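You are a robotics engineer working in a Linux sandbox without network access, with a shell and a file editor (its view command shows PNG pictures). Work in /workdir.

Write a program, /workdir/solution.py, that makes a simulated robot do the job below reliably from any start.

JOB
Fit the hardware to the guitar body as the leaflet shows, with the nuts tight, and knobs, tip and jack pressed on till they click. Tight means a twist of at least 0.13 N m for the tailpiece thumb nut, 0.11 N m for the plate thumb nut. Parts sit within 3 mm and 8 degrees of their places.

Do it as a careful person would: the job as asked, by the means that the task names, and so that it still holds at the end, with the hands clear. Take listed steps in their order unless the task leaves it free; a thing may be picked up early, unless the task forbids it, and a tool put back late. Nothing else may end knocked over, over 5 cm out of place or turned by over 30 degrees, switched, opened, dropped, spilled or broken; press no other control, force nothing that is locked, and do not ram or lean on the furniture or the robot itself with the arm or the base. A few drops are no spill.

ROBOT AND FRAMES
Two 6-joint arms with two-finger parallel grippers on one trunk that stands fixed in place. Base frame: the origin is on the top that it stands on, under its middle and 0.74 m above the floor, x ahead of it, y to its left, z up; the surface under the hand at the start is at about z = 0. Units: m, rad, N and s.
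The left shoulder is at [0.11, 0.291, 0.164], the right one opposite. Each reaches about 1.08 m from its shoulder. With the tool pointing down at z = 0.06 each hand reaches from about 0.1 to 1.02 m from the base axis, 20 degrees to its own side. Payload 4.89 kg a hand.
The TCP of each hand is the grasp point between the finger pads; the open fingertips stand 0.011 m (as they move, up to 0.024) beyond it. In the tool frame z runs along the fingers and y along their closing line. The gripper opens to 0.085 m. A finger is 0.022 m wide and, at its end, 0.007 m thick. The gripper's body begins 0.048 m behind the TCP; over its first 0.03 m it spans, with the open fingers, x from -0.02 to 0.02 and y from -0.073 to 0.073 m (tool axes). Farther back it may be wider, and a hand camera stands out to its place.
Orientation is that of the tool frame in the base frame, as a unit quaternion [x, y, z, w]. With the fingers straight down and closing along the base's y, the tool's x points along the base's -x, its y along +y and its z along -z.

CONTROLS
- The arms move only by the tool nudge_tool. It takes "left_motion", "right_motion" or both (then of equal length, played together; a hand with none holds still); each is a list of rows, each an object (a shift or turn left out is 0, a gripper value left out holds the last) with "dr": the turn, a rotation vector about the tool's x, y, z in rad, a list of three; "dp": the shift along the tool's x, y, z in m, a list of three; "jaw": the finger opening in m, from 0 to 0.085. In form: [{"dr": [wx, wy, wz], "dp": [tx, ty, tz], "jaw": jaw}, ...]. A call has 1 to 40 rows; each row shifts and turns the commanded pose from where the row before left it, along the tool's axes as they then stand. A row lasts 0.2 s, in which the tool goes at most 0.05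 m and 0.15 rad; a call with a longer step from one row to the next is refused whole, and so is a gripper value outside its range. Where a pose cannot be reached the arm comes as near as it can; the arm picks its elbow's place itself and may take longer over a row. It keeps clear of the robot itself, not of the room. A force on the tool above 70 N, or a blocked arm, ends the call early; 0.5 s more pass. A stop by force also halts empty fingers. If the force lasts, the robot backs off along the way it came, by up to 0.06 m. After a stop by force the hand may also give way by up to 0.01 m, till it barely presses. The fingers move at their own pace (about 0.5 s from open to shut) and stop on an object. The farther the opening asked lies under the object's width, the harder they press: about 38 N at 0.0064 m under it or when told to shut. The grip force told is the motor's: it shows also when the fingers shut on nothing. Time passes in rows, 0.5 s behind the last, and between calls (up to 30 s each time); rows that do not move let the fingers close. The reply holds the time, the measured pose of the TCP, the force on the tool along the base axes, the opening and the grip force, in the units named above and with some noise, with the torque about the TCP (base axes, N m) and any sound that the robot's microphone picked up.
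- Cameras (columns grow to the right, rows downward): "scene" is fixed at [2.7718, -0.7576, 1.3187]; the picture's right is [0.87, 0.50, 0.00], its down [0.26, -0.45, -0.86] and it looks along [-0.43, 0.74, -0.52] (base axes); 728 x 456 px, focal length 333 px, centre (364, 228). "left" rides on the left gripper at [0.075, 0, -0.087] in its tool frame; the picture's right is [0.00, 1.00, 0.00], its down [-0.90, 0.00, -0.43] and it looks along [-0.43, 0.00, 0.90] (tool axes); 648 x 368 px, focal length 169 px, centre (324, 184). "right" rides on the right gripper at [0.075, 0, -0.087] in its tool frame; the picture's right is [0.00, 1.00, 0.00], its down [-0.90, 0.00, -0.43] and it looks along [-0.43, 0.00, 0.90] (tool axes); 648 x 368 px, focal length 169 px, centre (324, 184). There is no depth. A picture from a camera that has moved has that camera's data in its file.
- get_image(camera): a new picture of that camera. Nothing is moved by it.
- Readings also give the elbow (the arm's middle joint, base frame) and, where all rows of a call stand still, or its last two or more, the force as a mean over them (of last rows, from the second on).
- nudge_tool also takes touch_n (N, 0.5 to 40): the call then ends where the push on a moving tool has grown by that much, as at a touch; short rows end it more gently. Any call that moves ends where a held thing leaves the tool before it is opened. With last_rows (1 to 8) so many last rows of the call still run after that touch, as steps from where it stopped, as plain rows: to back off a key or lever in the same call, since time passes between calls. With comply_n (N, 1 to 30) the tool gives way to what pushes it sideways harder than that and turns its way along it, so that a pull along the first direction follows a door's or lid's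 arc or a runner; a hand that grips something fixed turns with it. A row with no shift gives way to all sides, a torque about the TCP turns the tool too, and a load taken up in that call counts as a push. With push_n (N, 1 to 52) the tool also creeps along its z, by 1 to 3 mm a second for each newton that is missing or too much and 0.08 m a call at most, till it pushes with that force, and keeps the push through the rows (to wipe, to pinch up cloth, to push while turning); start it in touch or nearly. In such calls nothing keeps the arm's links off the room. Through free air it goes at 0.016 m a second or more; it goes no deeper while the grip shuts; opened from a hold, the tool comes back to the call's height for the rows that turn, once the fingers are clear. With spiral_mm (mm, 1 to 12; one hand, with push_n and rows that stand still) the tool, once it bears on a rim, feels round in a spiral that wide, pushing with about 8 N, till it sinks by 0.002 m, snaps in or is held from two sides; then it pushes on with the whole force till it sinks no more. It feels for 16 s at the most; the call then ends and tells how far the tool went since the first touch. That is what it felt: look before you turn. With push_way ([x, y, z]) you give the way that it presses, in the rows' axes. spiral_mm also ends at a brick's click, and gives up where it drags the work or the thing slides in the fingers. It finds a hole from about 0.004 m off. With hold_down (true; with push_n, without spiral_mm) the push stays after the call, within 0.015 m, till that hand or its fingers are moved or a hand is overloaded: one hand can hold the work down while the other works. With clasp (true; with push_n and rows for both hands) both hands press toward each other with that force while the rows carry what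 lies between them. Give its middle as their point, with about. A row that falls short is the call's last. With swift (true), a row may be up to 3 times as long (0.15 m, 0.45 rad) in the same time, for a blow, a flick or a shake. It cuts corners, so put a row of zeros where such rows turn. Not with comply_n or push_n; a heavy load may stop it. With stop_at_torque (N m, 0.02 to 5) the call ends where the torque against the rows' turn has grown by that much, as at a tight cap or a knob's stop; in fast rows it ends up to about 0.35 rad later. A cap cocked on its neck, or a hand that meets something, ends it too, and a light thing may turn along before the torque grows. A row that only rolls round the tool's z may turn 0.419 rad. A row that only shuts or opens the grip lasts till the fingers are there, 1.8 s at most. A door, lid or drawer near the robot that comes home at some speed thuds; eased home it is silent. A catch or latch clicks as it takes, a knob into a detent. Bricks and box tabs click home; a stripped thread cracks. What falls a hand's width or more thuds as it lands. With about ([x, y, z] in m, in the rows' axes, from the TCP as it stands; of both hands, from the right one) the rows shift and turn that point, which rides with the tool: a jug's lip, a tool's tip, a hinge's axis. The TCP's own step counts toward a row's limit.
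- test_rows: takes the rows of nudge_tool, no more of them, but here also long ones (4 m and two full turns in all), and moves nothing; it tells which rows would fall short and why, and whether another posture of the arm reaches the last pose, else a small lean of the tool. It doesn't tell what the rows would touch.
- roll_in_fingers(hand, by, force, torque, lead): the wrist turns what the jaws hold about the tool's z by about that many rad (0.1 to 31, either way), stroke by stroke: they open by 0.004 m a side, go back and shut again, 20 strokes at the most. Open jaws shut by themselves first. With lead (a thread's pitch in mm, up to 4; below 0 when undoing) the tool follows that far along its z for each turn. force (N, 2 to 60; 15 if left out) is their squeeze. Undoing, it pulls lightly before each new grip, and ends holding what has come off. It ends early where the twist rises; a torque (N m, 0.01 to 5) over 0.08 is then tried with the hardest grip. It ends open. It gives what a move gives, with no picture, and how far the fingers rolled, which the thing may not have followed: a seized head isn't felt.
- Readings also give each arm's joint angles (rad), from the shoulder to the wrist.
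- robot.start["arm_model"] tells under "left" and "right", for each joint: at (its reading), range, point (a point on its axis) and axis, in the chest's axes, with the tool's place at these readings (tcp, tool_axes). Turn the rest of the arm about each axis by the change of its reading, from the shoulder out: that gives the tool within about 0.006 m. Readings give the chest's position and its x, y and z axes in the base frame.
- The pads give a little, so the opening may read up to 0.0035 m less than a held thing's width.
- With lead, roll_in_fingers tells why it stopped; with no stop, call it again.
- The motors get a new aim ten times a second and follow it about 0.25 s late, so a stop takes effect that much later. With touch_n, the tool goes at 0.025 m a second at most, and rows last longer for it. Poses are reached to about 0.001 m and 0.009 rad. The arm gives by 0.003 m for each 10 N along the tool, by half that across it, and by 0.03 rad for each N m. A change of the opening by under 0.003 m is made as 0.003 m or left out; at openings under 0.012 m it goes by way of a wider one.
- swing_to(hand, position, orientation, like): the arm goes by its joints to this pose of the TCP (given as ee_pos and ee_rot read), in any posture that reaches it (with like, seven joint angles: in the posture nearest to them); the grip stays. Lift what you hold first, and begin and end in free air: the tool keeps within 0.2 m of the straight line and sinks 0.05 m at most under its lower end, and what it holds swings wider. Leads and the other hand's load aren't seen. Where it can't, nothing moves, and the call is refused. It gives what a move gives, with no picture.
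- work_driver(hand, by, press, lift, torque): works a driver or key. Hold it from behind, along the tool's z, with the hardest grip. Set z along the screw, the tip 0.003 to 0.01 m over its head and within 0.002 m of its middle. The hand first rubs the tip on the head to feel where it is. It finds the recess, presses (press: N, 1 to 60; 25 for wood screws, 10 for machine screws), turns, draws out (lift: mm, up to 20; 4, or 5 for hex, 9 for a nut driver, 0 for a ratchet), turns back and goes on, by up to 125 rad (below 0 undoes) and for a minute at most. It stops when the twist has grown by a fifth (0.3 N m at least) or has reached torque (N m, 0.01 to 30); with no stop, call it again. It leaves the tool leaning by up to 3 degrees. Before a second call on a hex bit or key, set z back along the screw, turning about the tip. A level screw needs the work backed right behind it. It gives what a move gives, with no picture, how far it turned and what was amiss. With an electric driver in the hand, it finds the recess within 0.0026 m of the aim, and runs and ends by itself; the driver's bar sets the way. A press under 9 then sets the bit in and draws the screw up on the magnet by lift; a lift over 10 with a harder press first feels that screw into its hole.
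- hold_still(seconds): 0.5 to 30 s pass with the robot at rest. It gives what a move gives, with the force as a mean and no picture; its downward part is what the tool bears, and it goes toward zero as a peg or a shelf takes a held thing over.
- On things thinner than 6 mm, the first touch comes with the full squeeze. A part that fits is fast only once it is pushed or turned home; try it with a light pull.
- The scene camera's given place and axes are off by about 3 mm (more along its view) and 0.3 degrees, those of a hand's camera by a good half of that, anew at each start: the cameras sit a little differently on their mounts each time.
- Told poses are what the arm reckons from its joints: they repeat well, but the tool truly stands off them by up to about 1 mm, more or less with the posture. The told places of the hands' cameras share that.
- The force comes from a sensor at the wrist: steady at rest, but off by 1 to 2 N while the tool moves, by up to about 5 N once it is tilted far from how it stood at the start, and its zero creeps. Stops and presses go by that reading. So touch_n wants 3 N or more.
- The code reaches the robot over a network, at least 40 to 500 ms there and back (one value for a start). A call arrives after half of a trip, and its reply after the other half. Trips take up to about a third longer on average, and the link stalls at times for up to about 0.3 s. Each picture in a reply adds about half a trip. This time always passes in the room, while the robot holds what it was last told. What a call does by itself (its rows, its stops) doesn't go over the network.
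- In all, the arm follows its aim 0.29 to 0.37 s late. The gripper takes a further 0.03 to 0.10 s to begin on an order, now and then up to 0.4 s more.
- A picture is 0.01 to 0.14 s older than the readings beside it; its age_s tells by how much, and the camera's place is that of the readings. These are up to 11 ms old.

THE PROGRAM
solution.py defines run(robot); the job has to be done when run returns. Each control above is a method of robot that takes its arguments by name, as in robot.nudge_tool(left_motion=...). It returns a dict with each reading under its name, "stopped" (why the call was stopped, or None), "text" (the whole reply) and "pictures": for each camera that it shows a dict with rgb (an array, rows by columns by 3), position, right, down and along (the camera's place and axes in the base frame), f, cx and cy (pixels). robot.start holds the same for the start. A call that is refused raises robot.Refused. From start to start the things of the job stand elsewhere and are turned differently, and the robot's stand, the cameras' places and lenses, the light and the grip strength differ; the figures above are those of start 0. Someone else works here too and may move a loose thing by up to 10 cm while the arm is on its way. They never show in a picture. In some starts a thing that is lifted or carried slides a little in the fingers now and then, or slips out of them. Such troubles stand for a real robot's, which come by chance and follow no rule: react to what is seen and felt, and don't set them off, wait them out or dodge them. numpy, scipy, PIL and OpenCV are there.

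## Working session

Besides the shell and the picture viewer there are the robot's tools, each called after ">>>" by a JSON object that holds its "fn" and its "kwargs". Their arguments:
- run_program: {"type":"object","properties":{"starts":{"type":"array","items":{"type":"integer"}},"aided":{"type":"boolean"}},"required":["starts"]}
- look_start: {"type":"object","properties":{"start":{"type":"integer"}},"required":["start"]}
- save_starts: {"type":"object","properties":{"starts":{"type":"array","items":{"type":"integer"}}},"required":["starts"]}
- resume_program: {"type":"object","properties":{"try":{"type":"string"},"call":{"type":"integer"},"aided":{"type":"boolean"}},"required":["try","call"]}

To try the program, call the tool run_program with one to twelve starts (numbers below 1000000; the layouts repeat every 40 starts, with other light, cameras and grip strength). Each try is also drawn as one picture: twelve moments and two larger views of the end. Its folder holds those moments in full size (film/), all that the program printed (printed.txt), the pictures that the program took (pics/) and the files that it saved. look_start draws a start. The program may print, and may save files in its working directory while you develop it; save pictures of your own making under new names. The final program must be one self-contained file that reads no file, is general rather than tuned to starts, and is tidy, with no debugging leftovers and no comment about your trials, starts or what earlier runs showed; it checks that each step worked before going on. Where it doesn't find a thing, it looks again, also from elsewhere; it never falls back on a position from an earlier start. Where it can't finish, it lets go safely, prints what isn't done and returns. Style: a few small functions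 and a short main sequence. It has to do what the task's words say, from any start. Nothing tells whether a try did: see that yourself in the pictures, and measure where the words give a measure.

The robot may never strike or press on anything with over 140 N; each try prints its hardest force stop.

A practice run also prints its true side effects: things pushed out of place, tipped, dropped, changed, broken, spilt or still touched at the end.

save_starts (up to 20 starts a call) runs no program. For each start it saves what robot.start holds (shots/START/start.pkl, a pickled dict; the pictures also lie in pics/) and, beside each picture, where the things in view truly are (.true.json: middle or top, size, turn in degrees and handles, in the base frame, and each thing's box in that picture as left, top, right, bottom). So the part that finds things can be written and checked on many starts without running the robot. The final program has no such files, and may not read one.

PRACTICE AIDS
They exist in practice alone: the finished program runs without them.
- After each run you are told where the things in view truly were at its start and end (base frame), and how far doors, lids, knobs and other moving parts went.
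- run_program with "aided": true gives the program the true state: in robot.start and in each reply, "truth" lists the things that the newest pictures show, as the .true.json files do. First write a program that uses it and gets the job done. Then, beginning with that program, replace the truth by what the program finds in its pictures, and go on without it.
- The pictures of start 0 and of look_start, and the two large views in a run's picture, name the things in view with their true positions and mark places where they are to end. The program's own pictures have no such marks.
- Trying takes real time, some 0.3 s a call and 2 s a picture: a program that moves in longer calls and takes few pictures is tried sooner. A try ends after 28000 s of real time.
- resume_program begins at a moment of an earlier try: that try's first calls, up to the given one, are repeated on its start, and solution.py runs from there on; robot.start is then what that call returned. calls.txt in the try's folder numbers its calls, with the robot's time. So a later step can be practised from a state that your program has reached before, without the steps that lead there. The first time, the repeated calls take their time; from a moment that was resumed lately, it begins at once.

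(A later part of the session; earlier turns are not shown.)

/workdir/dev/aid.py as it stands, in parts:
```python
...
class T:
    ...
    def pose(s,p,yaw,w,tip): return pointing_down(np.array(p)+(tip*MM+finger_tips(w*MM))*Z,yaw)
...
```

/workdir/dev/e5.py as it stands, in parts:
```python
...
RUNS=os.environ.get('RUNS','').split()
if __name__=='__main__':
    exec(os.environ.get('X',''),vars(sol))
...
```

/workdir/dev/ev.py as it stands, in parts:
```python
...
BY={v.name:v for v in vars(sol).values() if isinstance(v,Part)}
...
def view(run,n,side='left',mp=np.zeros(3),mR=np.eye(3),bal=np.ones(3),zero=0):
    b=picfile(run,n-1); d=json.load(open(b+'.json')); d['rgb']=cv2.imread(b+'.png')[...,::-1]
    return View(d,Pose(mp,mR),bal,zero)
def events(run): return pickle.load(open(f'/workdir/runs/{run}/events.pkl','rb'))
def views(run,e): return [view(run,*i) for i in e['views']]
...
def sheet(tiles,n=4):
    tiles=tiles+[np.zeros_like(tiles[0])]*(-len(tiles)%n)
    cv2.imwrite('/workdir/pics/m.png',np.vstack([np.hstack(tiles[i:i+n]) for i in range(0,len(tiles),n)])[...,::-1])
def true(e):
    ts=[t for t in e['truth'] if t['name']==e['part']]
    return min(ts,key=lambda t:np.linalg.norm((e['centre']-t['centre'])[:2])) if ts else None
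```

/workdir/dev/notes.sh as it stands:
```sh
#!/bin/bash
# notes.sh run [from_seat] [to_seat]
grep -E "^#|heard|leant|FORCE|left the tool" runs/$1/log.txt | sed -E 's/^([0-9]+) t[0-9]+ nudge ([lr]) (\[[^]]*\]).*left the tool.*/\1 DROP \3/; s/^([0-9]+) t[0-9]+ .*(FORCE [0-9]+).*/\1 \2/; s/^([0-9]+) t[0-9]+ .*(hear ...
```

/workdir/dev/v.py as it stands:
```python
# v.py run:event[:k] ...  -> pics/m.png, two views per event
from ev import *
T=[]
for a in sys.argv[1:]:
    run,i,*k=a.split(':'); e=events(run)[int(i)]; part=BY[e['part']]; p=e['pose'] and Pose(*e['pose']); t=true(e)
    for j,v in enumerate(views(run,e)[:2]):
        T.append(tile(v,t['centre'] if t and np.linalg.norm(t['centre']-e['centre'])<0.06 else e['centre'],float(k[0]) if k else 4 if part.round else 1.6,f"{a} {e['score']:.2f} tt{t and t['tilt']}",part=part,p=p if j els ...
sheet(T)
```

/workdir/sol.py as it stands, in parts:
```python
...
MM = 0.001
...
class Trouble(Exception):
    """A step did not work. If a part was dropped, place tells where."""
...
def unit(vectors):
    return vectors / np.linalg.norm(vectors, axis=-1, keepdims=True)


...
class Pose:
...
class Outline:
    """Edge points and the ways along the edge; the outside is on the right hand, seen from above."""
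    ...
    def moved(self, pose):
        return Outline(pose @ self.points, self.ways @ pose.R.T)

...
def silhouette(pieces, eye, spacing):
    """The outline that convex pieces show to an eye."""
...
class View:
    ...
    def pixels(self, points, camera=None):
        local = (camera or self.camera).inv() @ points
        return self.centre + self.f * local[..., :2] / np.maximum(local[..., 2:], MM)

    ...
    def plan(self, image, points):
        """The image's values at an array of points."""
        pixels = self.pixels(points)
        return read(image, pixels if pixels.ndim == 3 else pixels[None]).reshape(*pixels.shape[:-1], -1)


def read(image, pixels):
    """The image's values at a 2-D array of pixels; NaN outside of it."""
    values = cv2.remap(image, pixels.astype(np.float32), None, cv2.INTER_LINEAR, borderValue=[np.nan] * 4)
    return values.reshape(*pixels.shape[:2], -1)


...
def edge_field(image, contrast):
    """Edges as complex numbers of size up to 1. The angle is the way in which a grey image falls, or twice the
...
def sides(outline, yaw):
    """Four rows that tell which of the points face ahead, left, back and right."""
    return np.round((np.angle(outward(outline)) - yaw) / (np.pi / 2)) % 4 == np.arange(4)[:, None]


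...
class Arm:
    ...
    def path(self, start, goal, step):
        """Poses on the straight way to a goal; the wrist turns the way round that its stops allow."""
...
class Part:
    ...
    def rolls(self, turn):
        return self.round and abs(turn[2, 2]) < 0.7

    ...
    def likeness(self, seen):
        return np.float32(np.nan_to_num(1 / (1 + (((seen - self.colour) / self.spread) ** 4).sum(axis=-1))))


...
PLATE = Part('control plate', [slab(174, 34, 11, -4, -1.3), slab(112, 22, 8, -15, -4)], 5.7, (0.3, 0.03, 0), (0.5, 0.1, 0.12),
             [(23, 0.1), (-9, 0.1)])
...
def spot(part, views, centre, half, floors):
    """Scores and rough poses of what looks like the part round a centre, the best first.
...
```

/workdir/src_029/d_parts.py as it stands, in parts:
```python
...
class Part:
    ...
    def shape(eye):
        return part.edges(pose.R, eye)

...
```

View /workdir/pics/m.png

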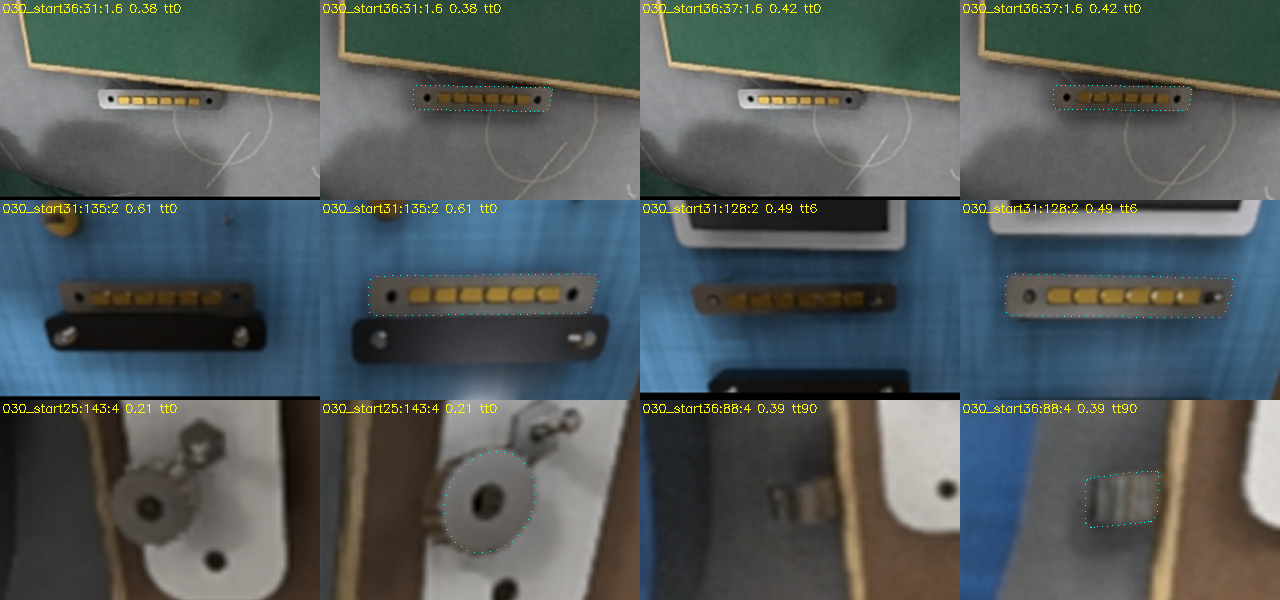

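```bash
cd /workdir; f(){ bash dev/notes.sh $1 $2 $2 | tr '|' '\n' | grep -vE "^[0-9]+ see [0-9]+ 0.(0|1[0-5])" | sed -E 's/^[0-9]+ //; s/TROUBLE the fingers did not close on a part/NOGRIP/; s/TROUBLE a part slipped.*//' | tr '\n' '|' | cut -c1-$3; echo; }; f 030_start33 10 1100; f 030_start33 11 1500; f 030_start15 10 900; f 030_start15 11 1500; f 030_start1 10 900;  f 030_start1 16 1500; f 030_start39 10 900
```

```text
===== 10 barrel jack t2547|sight 25 ----------|see 103 0.89 /0.19 [400 12 -24] tilt 0 e[-0 0 -1] tt0|measure 0.71|touch -1.1|pick l 20.8 at [0 0 2]|check 0.63 [-0.6 0.2]|touch 6.6|spiral 10 [1.1 -4.1 -2.5] found|landed|touch 9.9|touch 9.9|push 12 [0 0.1 -0.1] |not home|see 104 0.25 /0.14 [152 -66 4] tilt 0 [0.5 0.8 5.4] e[-7 1 -2] tt41|sight 26 -+--------|see 105 0.34 /0.14 [96 40 27] tilt 180 [0.7 0.9 0.5] e[-111 -58 21] tt41|touch -1.3|pick l 17.6 at [-2 0 7]|touch -0.9|relaid|sight 27 +---------|sight 28 ----------|sight 29 ----------|sight 30 +---------|sight 31 ----------|sight 32 ----------|see 170 0.16 /0.15 [-349 250 -33] tilt 90 [0.5 0.9 0.5] e[-309 -508 -39] tt41|see 172 0.18 /0.14 [-349 249 -24] tilt 88 [0.5 0.9 0.5] e[-308 -508 -29] tt41|TROUBLE the barrel jack could not be found or fitted |

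===== 11 control plate t3170|sight 33 +----|see 182 1.04 /0.54 [252 -23 -19] tilt 0 e[-1 -0 0] tt0|measure 0.95|touch -0.9|pick l 34.0 at [0 0 -7]|DROP [563.2 421.4 120]||see 183 0.75 /0.31 [257 -19 -19] tilt 0 e[-1 1 0] tt0|measure 0.91|touch -0.9|pick l 34.0 at [0 0 -7]|check 0.34 [-0 -1.2]|DROP [555.6 253.3 128.6]||sight 34 -+---|sight 35 -----|sight 36 -----|sight 37 -----|sight 38 -----|sight 39 -----|TROUBLE the control plate could not be found or fitted ||

===== 10 barrel jack t2645|sight 18 +---------|see 80 0.85 /0.24 [317 133 -24] tilt 0 e[1 -0 -1] tt0|measure 0.7|touch -0.5|pick l 20.8 at [0 0 2]|DROP [621.1 422.9 119.5]||sight 19 ----------|see 82 0.29 /0.15 [96 40 27] tilt 180 [0.6 0.9 0.5] e[58 -113 59] tt180|touch -0.6|pick l 17.6 at [-2 0 7]|touch -1.3|relaid|see 94 0.16 /0.11 [165 1 10] tilt 90 [0.4 0.6 2.6] e[98 -45 43] tt180|sight 20 -+--------|see 97 0.28 /0.20 [206 99 -33] tilt 180 [0.7 0.7 0.5] e[0 -1 -0] tt180|touch 7.0|NOGRIP |see 107 0.24 /0.18 [207 99 -33] tilt 180 [0.7 0.7 0.5] e[1 -0 -0] tt180|sight 21 -+--------|see 109 0.27 /0.21 [211 101 -30] tilt 78 [0.5 0.8 6.1] e[-1 3 2] tt180|see 110 0.20 /0.11 [211 101 -30] tilt 75 [0.5 0.7 4.5] e[-1 3 2] tt180|see 111 0.17 /0.11 [165 4 9] tilt 75 [0.5 0.7 1.9] e[95 -45 42] tt180|touch 5.9|NOGRIP |see 120 0.30 /0.24 [207 99 -33] tilt 180 [0.7 0.6 0.5] |sight 22 ----------|see 1

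===== 11 control plate t3445|sight 28 +----|see 180 0.81 /0.45 [257 22 -19] tilt 0 e[1 -0 0] tt0|measure 0.95|touch -0.3|pick l 33.9 at [0 0 -7]|check 0.44 [-0.3 0.3]|check 0.94 [-0.2 -0.1]|DROP [579 297.8 128.4]||sight 29 +----|sight 30 -----|sight 31 -----|sight 32 -----|leaflet [182 20] -> [184 121]|leaflet [184 121] -> [184 20]|sight 33 -----|sight 34 -----|TROUBLE the control plate could not be found or fitted ||

===== 10 barrel jack t1808|sight 16 +---------|see 56 0.19 /0.17 [453 -53 -33] tilt 180 [0.5 0.9 0.5] e[1 2 -0] tt180|sight 17 +---------|see 66 0.21 /0.19 [458 -50 -25] tilt 75 [0.5 1 1.4] e[-2 7 7] tt180|see 67 0.19 /0.18 [451 -54 -34] tilt 75 [0.5 1 0.6] e[3 0 -2] tt180|sight 18 ----------|see 77 0.25 /0.16 [96 41 27] tilt 180 [0.6 0.9 0.5] e[-87 -356 59] tt180|touch -1.0|pick l 17.8 at [-2 0 7]|touch -1.5|relaid|see 86 0.16 /0.12 [168 5 11] tilt 180 [0.6 0.6 0.5] e[-52 -284 43] tt180|sight 19 ----------|sight 20 +---------|see 98 0.18 /0.16 [452 -52 -33] tilt 180 [0.5 0.9 0.5] e[1 2 -0] tt180|sight 21 +---------|see 108 0.30 /0.26 [453 -52 -33] tilt 180 [0.6 0.9 0.5] e[1 3 -0] tt180|touch -1.1|pick l 20.7 at [-2 0 7]|touch 16.3|relaid|sight 22 ------+---|see 126 0.17 /0.12 [223 -3 -33] tilt 180 [0.5 0.9 0.5] e[-2 11 -17] tt144|sight 23 ----------|see 137 0.16 /0.16 [214 -7 -22] tilt 

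===== 16 guitar knob t3785|sight 39 ++--|see 195 0.56 /0.31 [302 35 -26] tilt 0 e[-51 -1 -0] tt0|measure 0.93|touch -1.2|pick l 20.0 at [0 0 -3]|DROP [529.7 383.8 120.2]||sight 40 ++-|see 197 0.44 /0.28 [303 -18 -26] tilt 0 e[2 2 -0] tt0|measure 0.93|touch -0.1|pick l 20.0 at [0 0 -3]|DROP [569.8 420 121.1]||sight 41 +-+|see 199 0.35 /0.27 [271 -2 -25] tilt 90 [0.8 0.5 2] e[2 1 -0] tt87|see 200 0.45 /0.36 [271 -2 -25] tilt 85 e[2 1 -1] tt87|touch 0.1|pick l 20.0 at [6 -0 4]|touch 20.0|relaid|see 201 0.52 /0.40 [182 3 10] tilt 93 e[2 1 -1] tt90|see 202 0.34 /0.32 [181 3 10] tilt 90 [0.6 0.8 2.9] e[2 0 -1] tt90|sight 42 ++-|see 204 0.37 /0.31 [182 3 10] tilt 90 [0.7 0.8 0.5] e[2 2 -1] tt90|see 205 0.45 /0.24 [181 4 10] tilt 90 e[2 0 -1] tt90|touch -0.7|pick l 19.6 at [6 -0 4]|touch 17.4|relaid|see 206 0.47 /0.33 [183 -4 10] tilt 90 e[3 2 0] tt90|see 207 0.43 /0.41 [182 -4 10] tilt 90 e[2 1 0] tt90|touch 10.2|DROP [600 377 122]|NOGRIP |see 208 0.51 /0.40 [183 -5 9] tilt 94 e[2 1 -0] tt90|see 209 0.50 /0.39 [183 -5 10] tilt 90 e[2 1 0] tt90|touch -1.1|pick l 19.2 at [8 0 0]|touch -0.6|relaid|see 210 0.65 /0.42 [-75 87 10] tilt 92 e[2 1 0] tt90|see 211 0.53 /0.47 [-75 87 10] tilt 90 e[2 1 0] tt90|touch -0.4|pick l 19.2 at [6 0 3]|touch 16.6|relaid|see 212 0.59 /0.40 [187 -11 10] tilt 90 e[2 2 0] tt90|see 213 0.51 /0.35 [187 -11 10] tilt 90 e[2 2 0] tt90|touch -0.9|pick l 19.2 at [6 0 4]|touch 18.1|relaid|see 214 0.41 /0.28 [188 5 10] tilt 90 [0.8 0.6 1.9] e[2 2 0] tt90|see 215 0.4

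===== 10 barrel jack t2909|sight 30 ----------|see 118 0.21 /0.15 [245 -70 -24] tilt 0 [0.4 1 1.9] |see 122 0.26 /0.24 [252 -68 -33] tilt 180 [0.6 1 0.5] |see 125 0.35 /0.25 [245 -68 -24] tilt 0 [0.5 0.9 5.6] |measure 0.41|touch 0.0|pick l 17.8 at [0 0 2]|DROP [642.6 451.5 119]||touch -3.2|not home|see 128 0.17 /0.15 [168 -71 -6] tilt 0 [0.5 0.7 2.3] |sight 31 -+--------|see 130 0.20 /0.20 [177 6 10] tilt 0 [0.5 0.6 2.2] e[-1 1 -1] tt180|sight 32 ----------|sight 33 ----------|sight 34 +---------|see 159 0.23 /0.18 [177 6 10] tilt 0 [0.6 0.7 2] e[-2 1 -1] tt180|see 160 0.28 /0.27 [169 -70 10] tilt 180 [0.6 0.9 0.5] |touch -0.4|pick l 17.8 at [-2 0 7]|DROP [586.7 480.9 119.8]||sight 35 +---------|see 168 0.19 /0.15 [176 6 10] tilt 0 [0.5 0.6 2.5] e[-2 1 -1] tt180|see 169 0.21 /0.06 [136 -1 10] tilt 180 [0.6 0.8 0.5] e[7 -39 0] tt180|sight 36 ----------|sight 37 ----------|sight 38 +------
```

```bash
cd /workdir; for r in 33 15; do bash dev/notes.sh 030_start$r 11 11 | tr '|' '\n' | grep -A4 "TROUBLE a part slipped" | tail -5 | tr '\n' '|'; echo; done; cd dev; export OMP_NUM_THREADS=1; python3 v.py 030_start33:184:1 030_start15:181:1 030_start33:104:4 030_start1:56:4 030_start15:97:4 030_start39:159:4 030_start1:126:4 030_start39:125:4
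```

```text
1875 TROUBLE a part slipped from the fingers [556 253 128]|1881 see 184 0.04 /0.04 [39 38 21] tilt 180 [0.4 0.3 0.5] e[25 2 3] tt138|1891 sight 34 -+---|1895 see 185 0.01 /0.01 [-93 37 15] tilt 0 [0.2 0.3 0.8] e[29 -130 -3] tt138|1899 see 186 0.14 /0.04 [40 62 20] tilt 34 [0.5 0.5 1.9] e[1 2 2] tt138|
1846 TROUBLE a part slipped from the fingers [579 298 129]|1852 see 181 0.03 /0.03 [27 24 54] tilt 90 [0.4 0.2 0.5] e[-46 -24 16] tt50|1862 sight 29 +----|1866 see 182 0.03 /0.02 [26 -8 26] tilt 87 [0.4 0.3 0.5] e[-14 -26 -11] tt50|1870 see 183 0.02 /0.02 [-91 -35 21] tilt 12 [0.2 0.5 0.8] e[10 -143 -17] tt50|
```

View /workdir/pics/m.png

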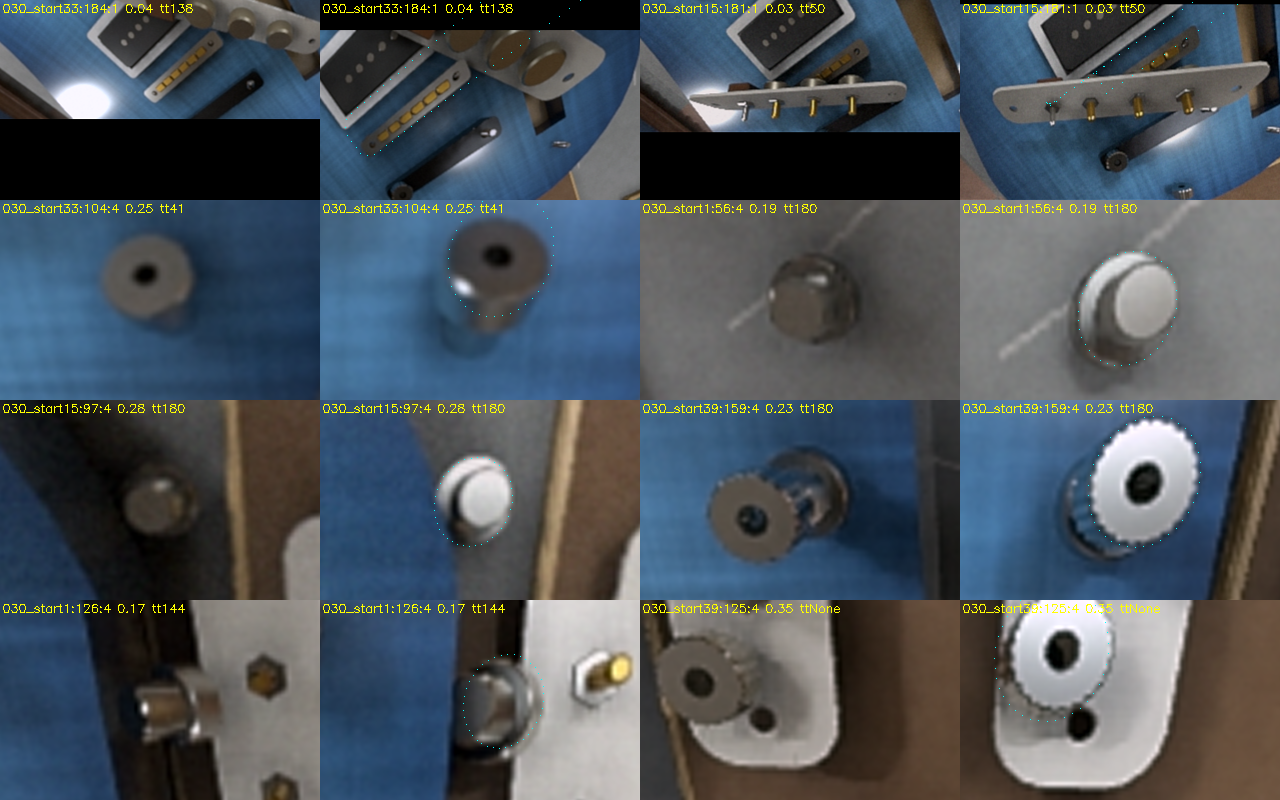

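```bash
cd /workdir
cp -r src src_030; cat dev/e6.py; cat build.py; cd dev; python3 - <<'E'
from ev import *
import collections
e=events('030_start15')[181]; print(true(e))
for run in sorted(os.path.basename(r) for r in glob.glob('../runs/0[23][890]_*')):
    try: E=events(run)
    except Exception as x: continue
    out=[]
    for i,e in enumerate(E):
        if 'views' not in e or 'part' not in e: continue
        t=true(e)
        if t and np.linalg.norm((t['centre']-e['centre'])[:2])<(0.025 if BY[e['part']].round else 0.045) and min(abs(t['tilt']-a) for a in (0,90,180))>17: out.append(f"{i}:{e['part'].split()[-1]}:{t['tilt']}:{e['score']:.2f}")
    if out: print(run,' '.join(out[:14]))
E
```

```text
# true / false scores of best_loose over logged events
from ev import *
import random,multiprocessing as mp
class R: start=pickle.load(open('/workdir/shots/0/start.pkl','rb'))
b=Bench(R); b.leaflet=ASIDE
def job(a):
    run,i=a; e=EV[run][i]; part=BY[e['part']]; b.body=Pose(*e['body']); 
    if len(b.fitted)!=e['fitted']: b.note(SEATS[:e['fitted']])
    V=views(run,e); r=[(s,p) for s,p in recognise(part,V,e['centre'],e['floors']) if is_loose(b,part,p)]
    if not r: return None
    s,p=r[0]; s/=1+0.4*(b.ground(p.p)>0 and p.p[2]<BODY_TOP); t=true(e); tl=np.degrees(np.arccos(np.clip(p.R[2,2],-1,1)))
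    other=max([x for x,q in r if q.R[:,2]@p.R[:,2]<0.7],default=0)
    d=np.linalg.norm(p.p-t['centre']) if t else 1; tt=t and (min(t['tilt'],180-t['tilt']) if part.reversible else t['tilt'])
    kind='true' if d<0.006 and abs(tl-tt)<20 else 'off' if d<0.03 else 'unlisted' if e['score']>0.58 else 'false'
    return part.name,kind,s,other,f'{run}:{i}',round(tl),tt,np.round(p.why,2)
EV={}; J=[]; random.seed(1)
for run in sorted(os.path.basename(os.path.dirname(r)) for pat in sys.argv[1:] for r in glob.glob(f'/workdir/runs/{pat}*/events.pkl')):
    EV[run]=events(run); n={}
    for i,e in enumerate(EV[run]):
        t=true(e); k=(e['part'],bool(t and np.linalg.norm(e['centre']-t['centre'])<0.03)); n[k]=n.get(k,0)+1
        if e['score']>0.25 and (n[k]<8 or random.random()<(0.1 if k[1] else 0.5*(e['score']>0.33))): J.append((run,i))
with mp.Pool(2) as P: rows=[r for r in P.map(job,J,4) if r]
for name in sorted({r[0] for r in rows}):
    out=f'{name:20s}'
    for kind,q in (('true',[0,10,50]),('false',[50,90,100])):
        s=[r[2] for r in rows if r[:2]==(name,kind)]
        if s: out+=f' {kind} {len(s)} {np.percentile(s,q).round(2)}'
    print(out,'worst ratio',max([round(r[3]/r[2],2) for r in rows if r[:2]==(name,'true')],default=0))
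for r in rows:
    if r[1]=='off' or r[1]=='true' and r[2]<0.25 or r[1]=='false' and r[2]>0.2: print(r[0],r[1],round(r[2],2),round(r[3],2),*r[4:])
import glob,sys
src=''.join(open(f).read() for f in sorted(glob.glob('/workdir/src/*.py')))
open('/workdir/sol.py','w').write(src)
if len(sys.argv)>1:
    extra=''.join(open(f).read() for f in sys.argv[2:])
    open('/workdir/solution.py','w').write(src+(open('/workdir/dev/tail.py').read()+extra if sys.argv[1]=='dev' else ''))
{'name': 'control plate', 'centre': [0.599, 0.297, 0.081], 'size': [0.174, 0.034, 0.03], 'yaw': 151.0, 'tilt': 50, 'foot_top_z': [0.054, 0.107]}
028_start10 0:pickup:26:0.92
029_start10 0:pickup:26:0.77
030_start1 11:ring:25:0.82 126:jack:144:0.17 137:jack:144:0.16 138:jack:144:0.11 145:jack:144:0.16 146:jack:144:0.10
030_start12 48:jack:72:0.44
030_start15 181:plate:50:0.03 182:plate:50:0.03 186:plate:50:0.02
030_start25 45:ring:28:0.18 82:ring:28:0.08 83:ring:28:0.21 85:ring:28:0.13
030_start33 11:ring:26:0.11 49:ring:26:0.19 51:ring:26:0.12 53:ring:26:0.28 104:jack:41:0.25 106:jack:41:0.12 117:jack:41:0.12 148:jack:41:0.13 149:jack:41:0.07 186:plate:138:0.14
030_start39 15:ring:27:0.66 17:ring:26:0.40 18:ring:26:0.30 20:ring:26:0.09
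```

```bash
cd /workdir/dev; cat > t20.py <<'E'
from ev import *
import time, multiprocessing as mp
def face_up(part, turn):
    axes = [2] if part.round or part is PLATE else [1, 2]
    axis = max(axes, key=lambda a: abs(turn[2, a]))
    return np.sign(turn[2, axis]) * np.eye(3)[axis]
def rim_of(part, turn):
    return silhouette(part.pieces[:1] if part is PLATE else part.pieces, 0.25*face_up(part,turn), 1.3*part.cell)
def tumble(part, views, pose, floors, N=600, rounds=24, keep=40, seed=0):
    rim = rim_of(part, pose.R); up=face_up(part,pose.R)
    rim = Outline(rim.points[::1 if part.round else 2], rim.ways[::1 if part.round else 2])
    inset = rim.points - 2.5*MM*np.cross(rim.ways, up)
    facing = sides(rim.moved(Pose(R=pose.R)), pose.yaw); facing = facing/np.maximum(facing.sum(axis=1,keepdims=True),1)
    rng = np.random.default_rng(seed)
    turns, places = pose.R[None], pose.p[None]
    likes=[part.likeness(v.colours) for v in views]
    for i, blur in enumerate(np.linspace(2.5, 1, rounds)):
        if i%4==0:
            fields=[edge_field(cv2.GaussianBlur(v.colours*part.gains,(0,0),blur),3).view(np.float32).reshape(*v.colours.shape[:2],2) for v in views]
        parents = rng.integers(len(places), size=N)
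        noise = rng.normal(size=(N,6)) * (rng.random((N,6))<0.5) * rng.random((N,1))**2 * (1.2-i/rounds)
        change = Rotation.from_rotvec(noise[:,:3]*([0.8,0.8,0] if part.round else [1,0.4,0.2]) @ np.eye(3)).as_matrix()
        pivots = rim.points[rng.integers(len(rim.points), size=N), :, None]
        newT = turns[parents] @ change
        newP = places[parents] + ((turns[parents]-newT) @ pivots)[...,0] + noise[:,3:]*(0.01 if part.round else 0.02)
        turns, places = np.vstack([turns,newT]), np.vstack([places,newP])
        def put(points): return points @ turns.transpose(0,2,1) + places[:,None]
        at, ahead, face = put(rim.points), put(rim.points+MM*rim.ways), put(inset)
        edge, like = [], 0
        for v, field, l in zip(views, fields, likes):
            pix = v.pixels(at); way = unit(v.pixels(ahead)-pix+1e-9) @ [1j, 1]
            edge.append(np.nan_to_num(-(read(field,pix) @ [1,1j] * way.conj()**2).real) @ facing.T)
            like += np.nan_to_num(read(l, v.pixels(face)))[...,0].mean(axis=1)
        score = np.sqrt(np.maximum(np.hstack(edge),0)+0.1).mean(axis=1)**2 * like/len(views)
        foot = put(part.corners[::4])[...,2].min(axis=1)
        score *= (foot>min(floors)-0.008)*(turns[:,2]@up>(0.15 if part is PLATE else 0.62))
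        best=np.argsort(-score)[:keep]; turns,places=turns[best],places[best]
    return score[best[0]], Pose(places[0],turns[0])
CASES='''028_start10 0
030_start1 11 126 137
030_start15 181 182 186
030_start25 45 51 63 82 83 85
030_start33 11 49 51 53 104 106 117 148 184 186
030_start39 15 17 18 20'''
def job(a):
    run,i=a; e=events(run)[i]; part=BY[e['part']]; t=true(e); V=views(run,e); t0=time.time()
    found=spot(part,V,e['centre'],[0.02 if part.round else 0.03]*2,e['floors'])
    seeds=[p for up in (1,0,-1) for p in [p for _,p in found if round(p.R[2,2])==up][:2] if not part.rolls(p.R) and (part is not PLATE or up)]
    t1=time.time(); out=[]
    for k,s in enumerate(seeds):
        sc,p=tumble(part,V,s,e['floors'],seed=k); out.append((sc,p))
    return f"{run}:{i} {part.name[-6:]} tt{t['tilt']} old {e['score']:.2f} {t1-t0:.1f}s {time.time()-t1:.1f}s "+' '.join(f"{sc:.2f}/{np.degrees(np.arccos(p.R[2,2])):.0f}/{np.linalg.norm(p.p-t['centre'])*1e3:.0f}" for sc,p in out)
if __name__=='__main__':
    with mp.Pool(2) as P: print('\n'.join(P.map(job,[(l.split()[0],int(i)) for l in CASES.split('\n') for i in l.split()[1:]],1)))
E
export OMP_NUM_THREADS=1; time python3 t20.py
```

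```text
028_start10:0 pickup tt26 old 0.92 0.3s 3.0s 1.00/24/3 1.00/24/3 0.75/75/3 0.75/74/4 1.00/156/3 1.00/156/3
030_start1:11 p ring tt25 old 0.82 1.5s 2.5s 0.98/24/2 0.98/24/2 0.51/141/11 0.58/41/8
030_start1:126 l jack tt144 old 0.17 0.5s 1.8s 0.50/42/10 0.44/36/13 0.50/131/12 0.43/132/13
030_start1:137 l jack tt144 old 0.16 0.5s 1.8s 0.48/50/35 0.46/41/9 0.45/132/32 0.42/132/11
030_start15:181  plate tt50 old 0.03 1.3s 0.0s 
030_start15:182  plate tt50 old 0.03 1.3s 0.4s 0.17/132/45
030_start15:186  plate tt50 old 0.02 1.5s 1.7s 0.22/11/61 0.22/11/61 0.22/169/62 0.20/173/67
030_start25:45 p ring tt28 old 0.18 1.5s 2.6s 0.89/28/1 0.89/28/1 0.37/140/11 0.37/139/10
030_start25:51 p ring tt28 old 0.04 1.5s 1.8s 0.60/27/1 0.23/81/44 0.24/81/44
030_start25:63 p ring tt28 old 0.04 1.6s 2.4s 0.61/28/2 0.61/28/1 0.23/82/44 0.23/82/45
030_start25:82 p ring tt28 old 0.08 1.0s 2.4s 0.78/27/1 0.78/27/1 0.31/41/7 0.25/78/16
030_start25:83 p ring tt28 old 0.21 1.0s 2.0s 0.82/27/1 0.82/27/1 0.31/97/23
030_start25:85 p ring tt28 old 0.13 1.0s 2.6s 0.90/27/1 0.90/28/1 0.35/141/12 0.34/139/12
030_start33:11 p ring tt26 old 0.11 1.0s 2.4s 0.99/25/1 0.99/25/1 0.57/138/8 0.51/40/8
030_start33:49 p ring tt26 old 0.19 1.0s 2.5s 0.98/25/1 0.98/25/1 0.47/40/13 0.52/39/11
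030_start33:51 p ring tt26 old 0.12 1.1s 2.5s 0.99/25/1 0.99/25/1 0.57/136/8 0.56/134/9
030_start33:53 p ring tt26 old 0.28 1.1s 2.5s 1.00/25/1 1.00/25/1 0.59/140/10 0.59/138/10
030_start33:104 l jack tt41 old 0.25 0.5s 1.9s 0.91/41/1 0.91/41/1 0.91/139/11 0.92/139/11
030_start33:106 l jack tt41 old 0.12 0.3s 1.8s 0.94/45/0 0.93/44/1 0.93/139/11 0.93/143/11
030_start33:117 l jack tt41 old 0.12 0.3s 1.9s 0.85/39/2 0.85/39/1 0.85/142/11 0.85/142/11
030_start33:148 l jack tt41 old 0.13 0.3s 1.8s 0.87/45/1 0.87/44/1 0.87/136/11 0.87/136/11
030_start33:184  plate tt138 old 0.04 1.0s 1.8s 0.14/20/48 0.13/23/50 0.11/177/24 0.12/166/44
030_start33:186  plate tt138 old 0.14 1.2s 1.7s 0.09/12/37 0.43/35/5 0.45/143/2 0.40/143/2
030_start39:15 p ring tt27 old 0.66 1.5s 2.5s 0.65/27/1 0.65/27/1 0.31/140/9 0.30/42/7
030_start39:17 p ring tt26 old 0.40 1.0s 2.4s 0.73/26/2 0.73/26/2 0.37/140/8 0.35/40/10
030_start39:18 p ring tt26 old 0.30 1.0s 1.9s 0.64/26/2 0.64/26/2 0.25/97/21
030_start39:20 p ring tt26 old 0.09 1.0s 1.9s 0.66/26/2 0.66/26/2 0.31/40/9
real	0m42.109s
user	1m20.610s
sys	0m1.176s
```

```bash
cd /workdir/dev; cat > t21.py <<'E'
from t20 import *
T=[]
for run,i in (('030_start15',181),('030_start15',182),('030_start15',186),('030_start33',184),('030_start33',186)):
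    e=events(run)[i]; t=true(e); V=views(run,e)
    for v in V[:2]:
        im=np.clip(v.rgb,0,255).astype(np.uint8).copy(); cv2.circle(im,tuple(v.pixels(e['centre']).round().astype(int)),3,(255,0,0),-1)
        cv2.putText(im,f'{run}:{i}',(2,12),0,0.4,(255,255,0),1); T.append(im)
    print(v.plan(v.colours,np.array([t['centre']])), e['floors'], e['centre'], t)
sheet(T,2)
E
python3 t21.py
```

```text
[[-0.3085  0.0507  0.029 ]] [0.0435 0.0517 0.0625 0.0655 0.0805] [0.579  0.2978 0.1288] {'name': 'control plate', 'centre': [0.599, 0.297, 0.081], 'size': [0.174, 0.034, 0.03], 'yaw': 151.0, 'tilt': 50, 'foot_top_z': [0.054, 0.107]}
[[-0.3059  0.0511  0.0446]] [0.0435 0.0517 0.0625 0.0655 0.0555] [0.5964 0.2935 0.0542] {'name': 'control plate', 'centre': [0.599, 0.297, 0.081], 'size': [0.174, 0.034, 0.03], 'yaw': 151.0, 'tilt': 50, 'foot_top_z': [0.054, 0.107]}
[[-0.3297  0.0503  0.0372]] [0.0435 0.0517 0.0559 0.0625 0.0655] [0.579  0.2587 0.0724] {'name': 'control plate', 'centre': [0.599, 0.297, 0.081], 'size': [0.174, 0.034, 0.03], 'yaw': 151.0, 'tilt': 50, 'foot_top_z': [0.054, 0.107]}
[[-0.9492  0.0467  0.0703]] [0.0435 0.0625 0.0655 0.0805] [0.5556 0.2533 0.1284] {'name': 'control plate', 'centre': [0.502, 0.234, 0.061], 'size': [0.174, 0.034, 0.03], 'yaw': 129.0, 'tilt': 138, 'foot_top_z': [0.028, 0.095]}
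[[-0.8539  0.0327  0.0703]] [0.0279 0.0435 0.0517 0.0559 0.0625] [0.5034 0.2316 0.0585] {'name': 'control plate', 'centre': [0.502, 0.234, 0.061], 'size': [0.174, 0.034, 0.03], 'yaw': 129.0, 'tilt': 138, 'foot_top_z': [0.028, 0.095]}
```

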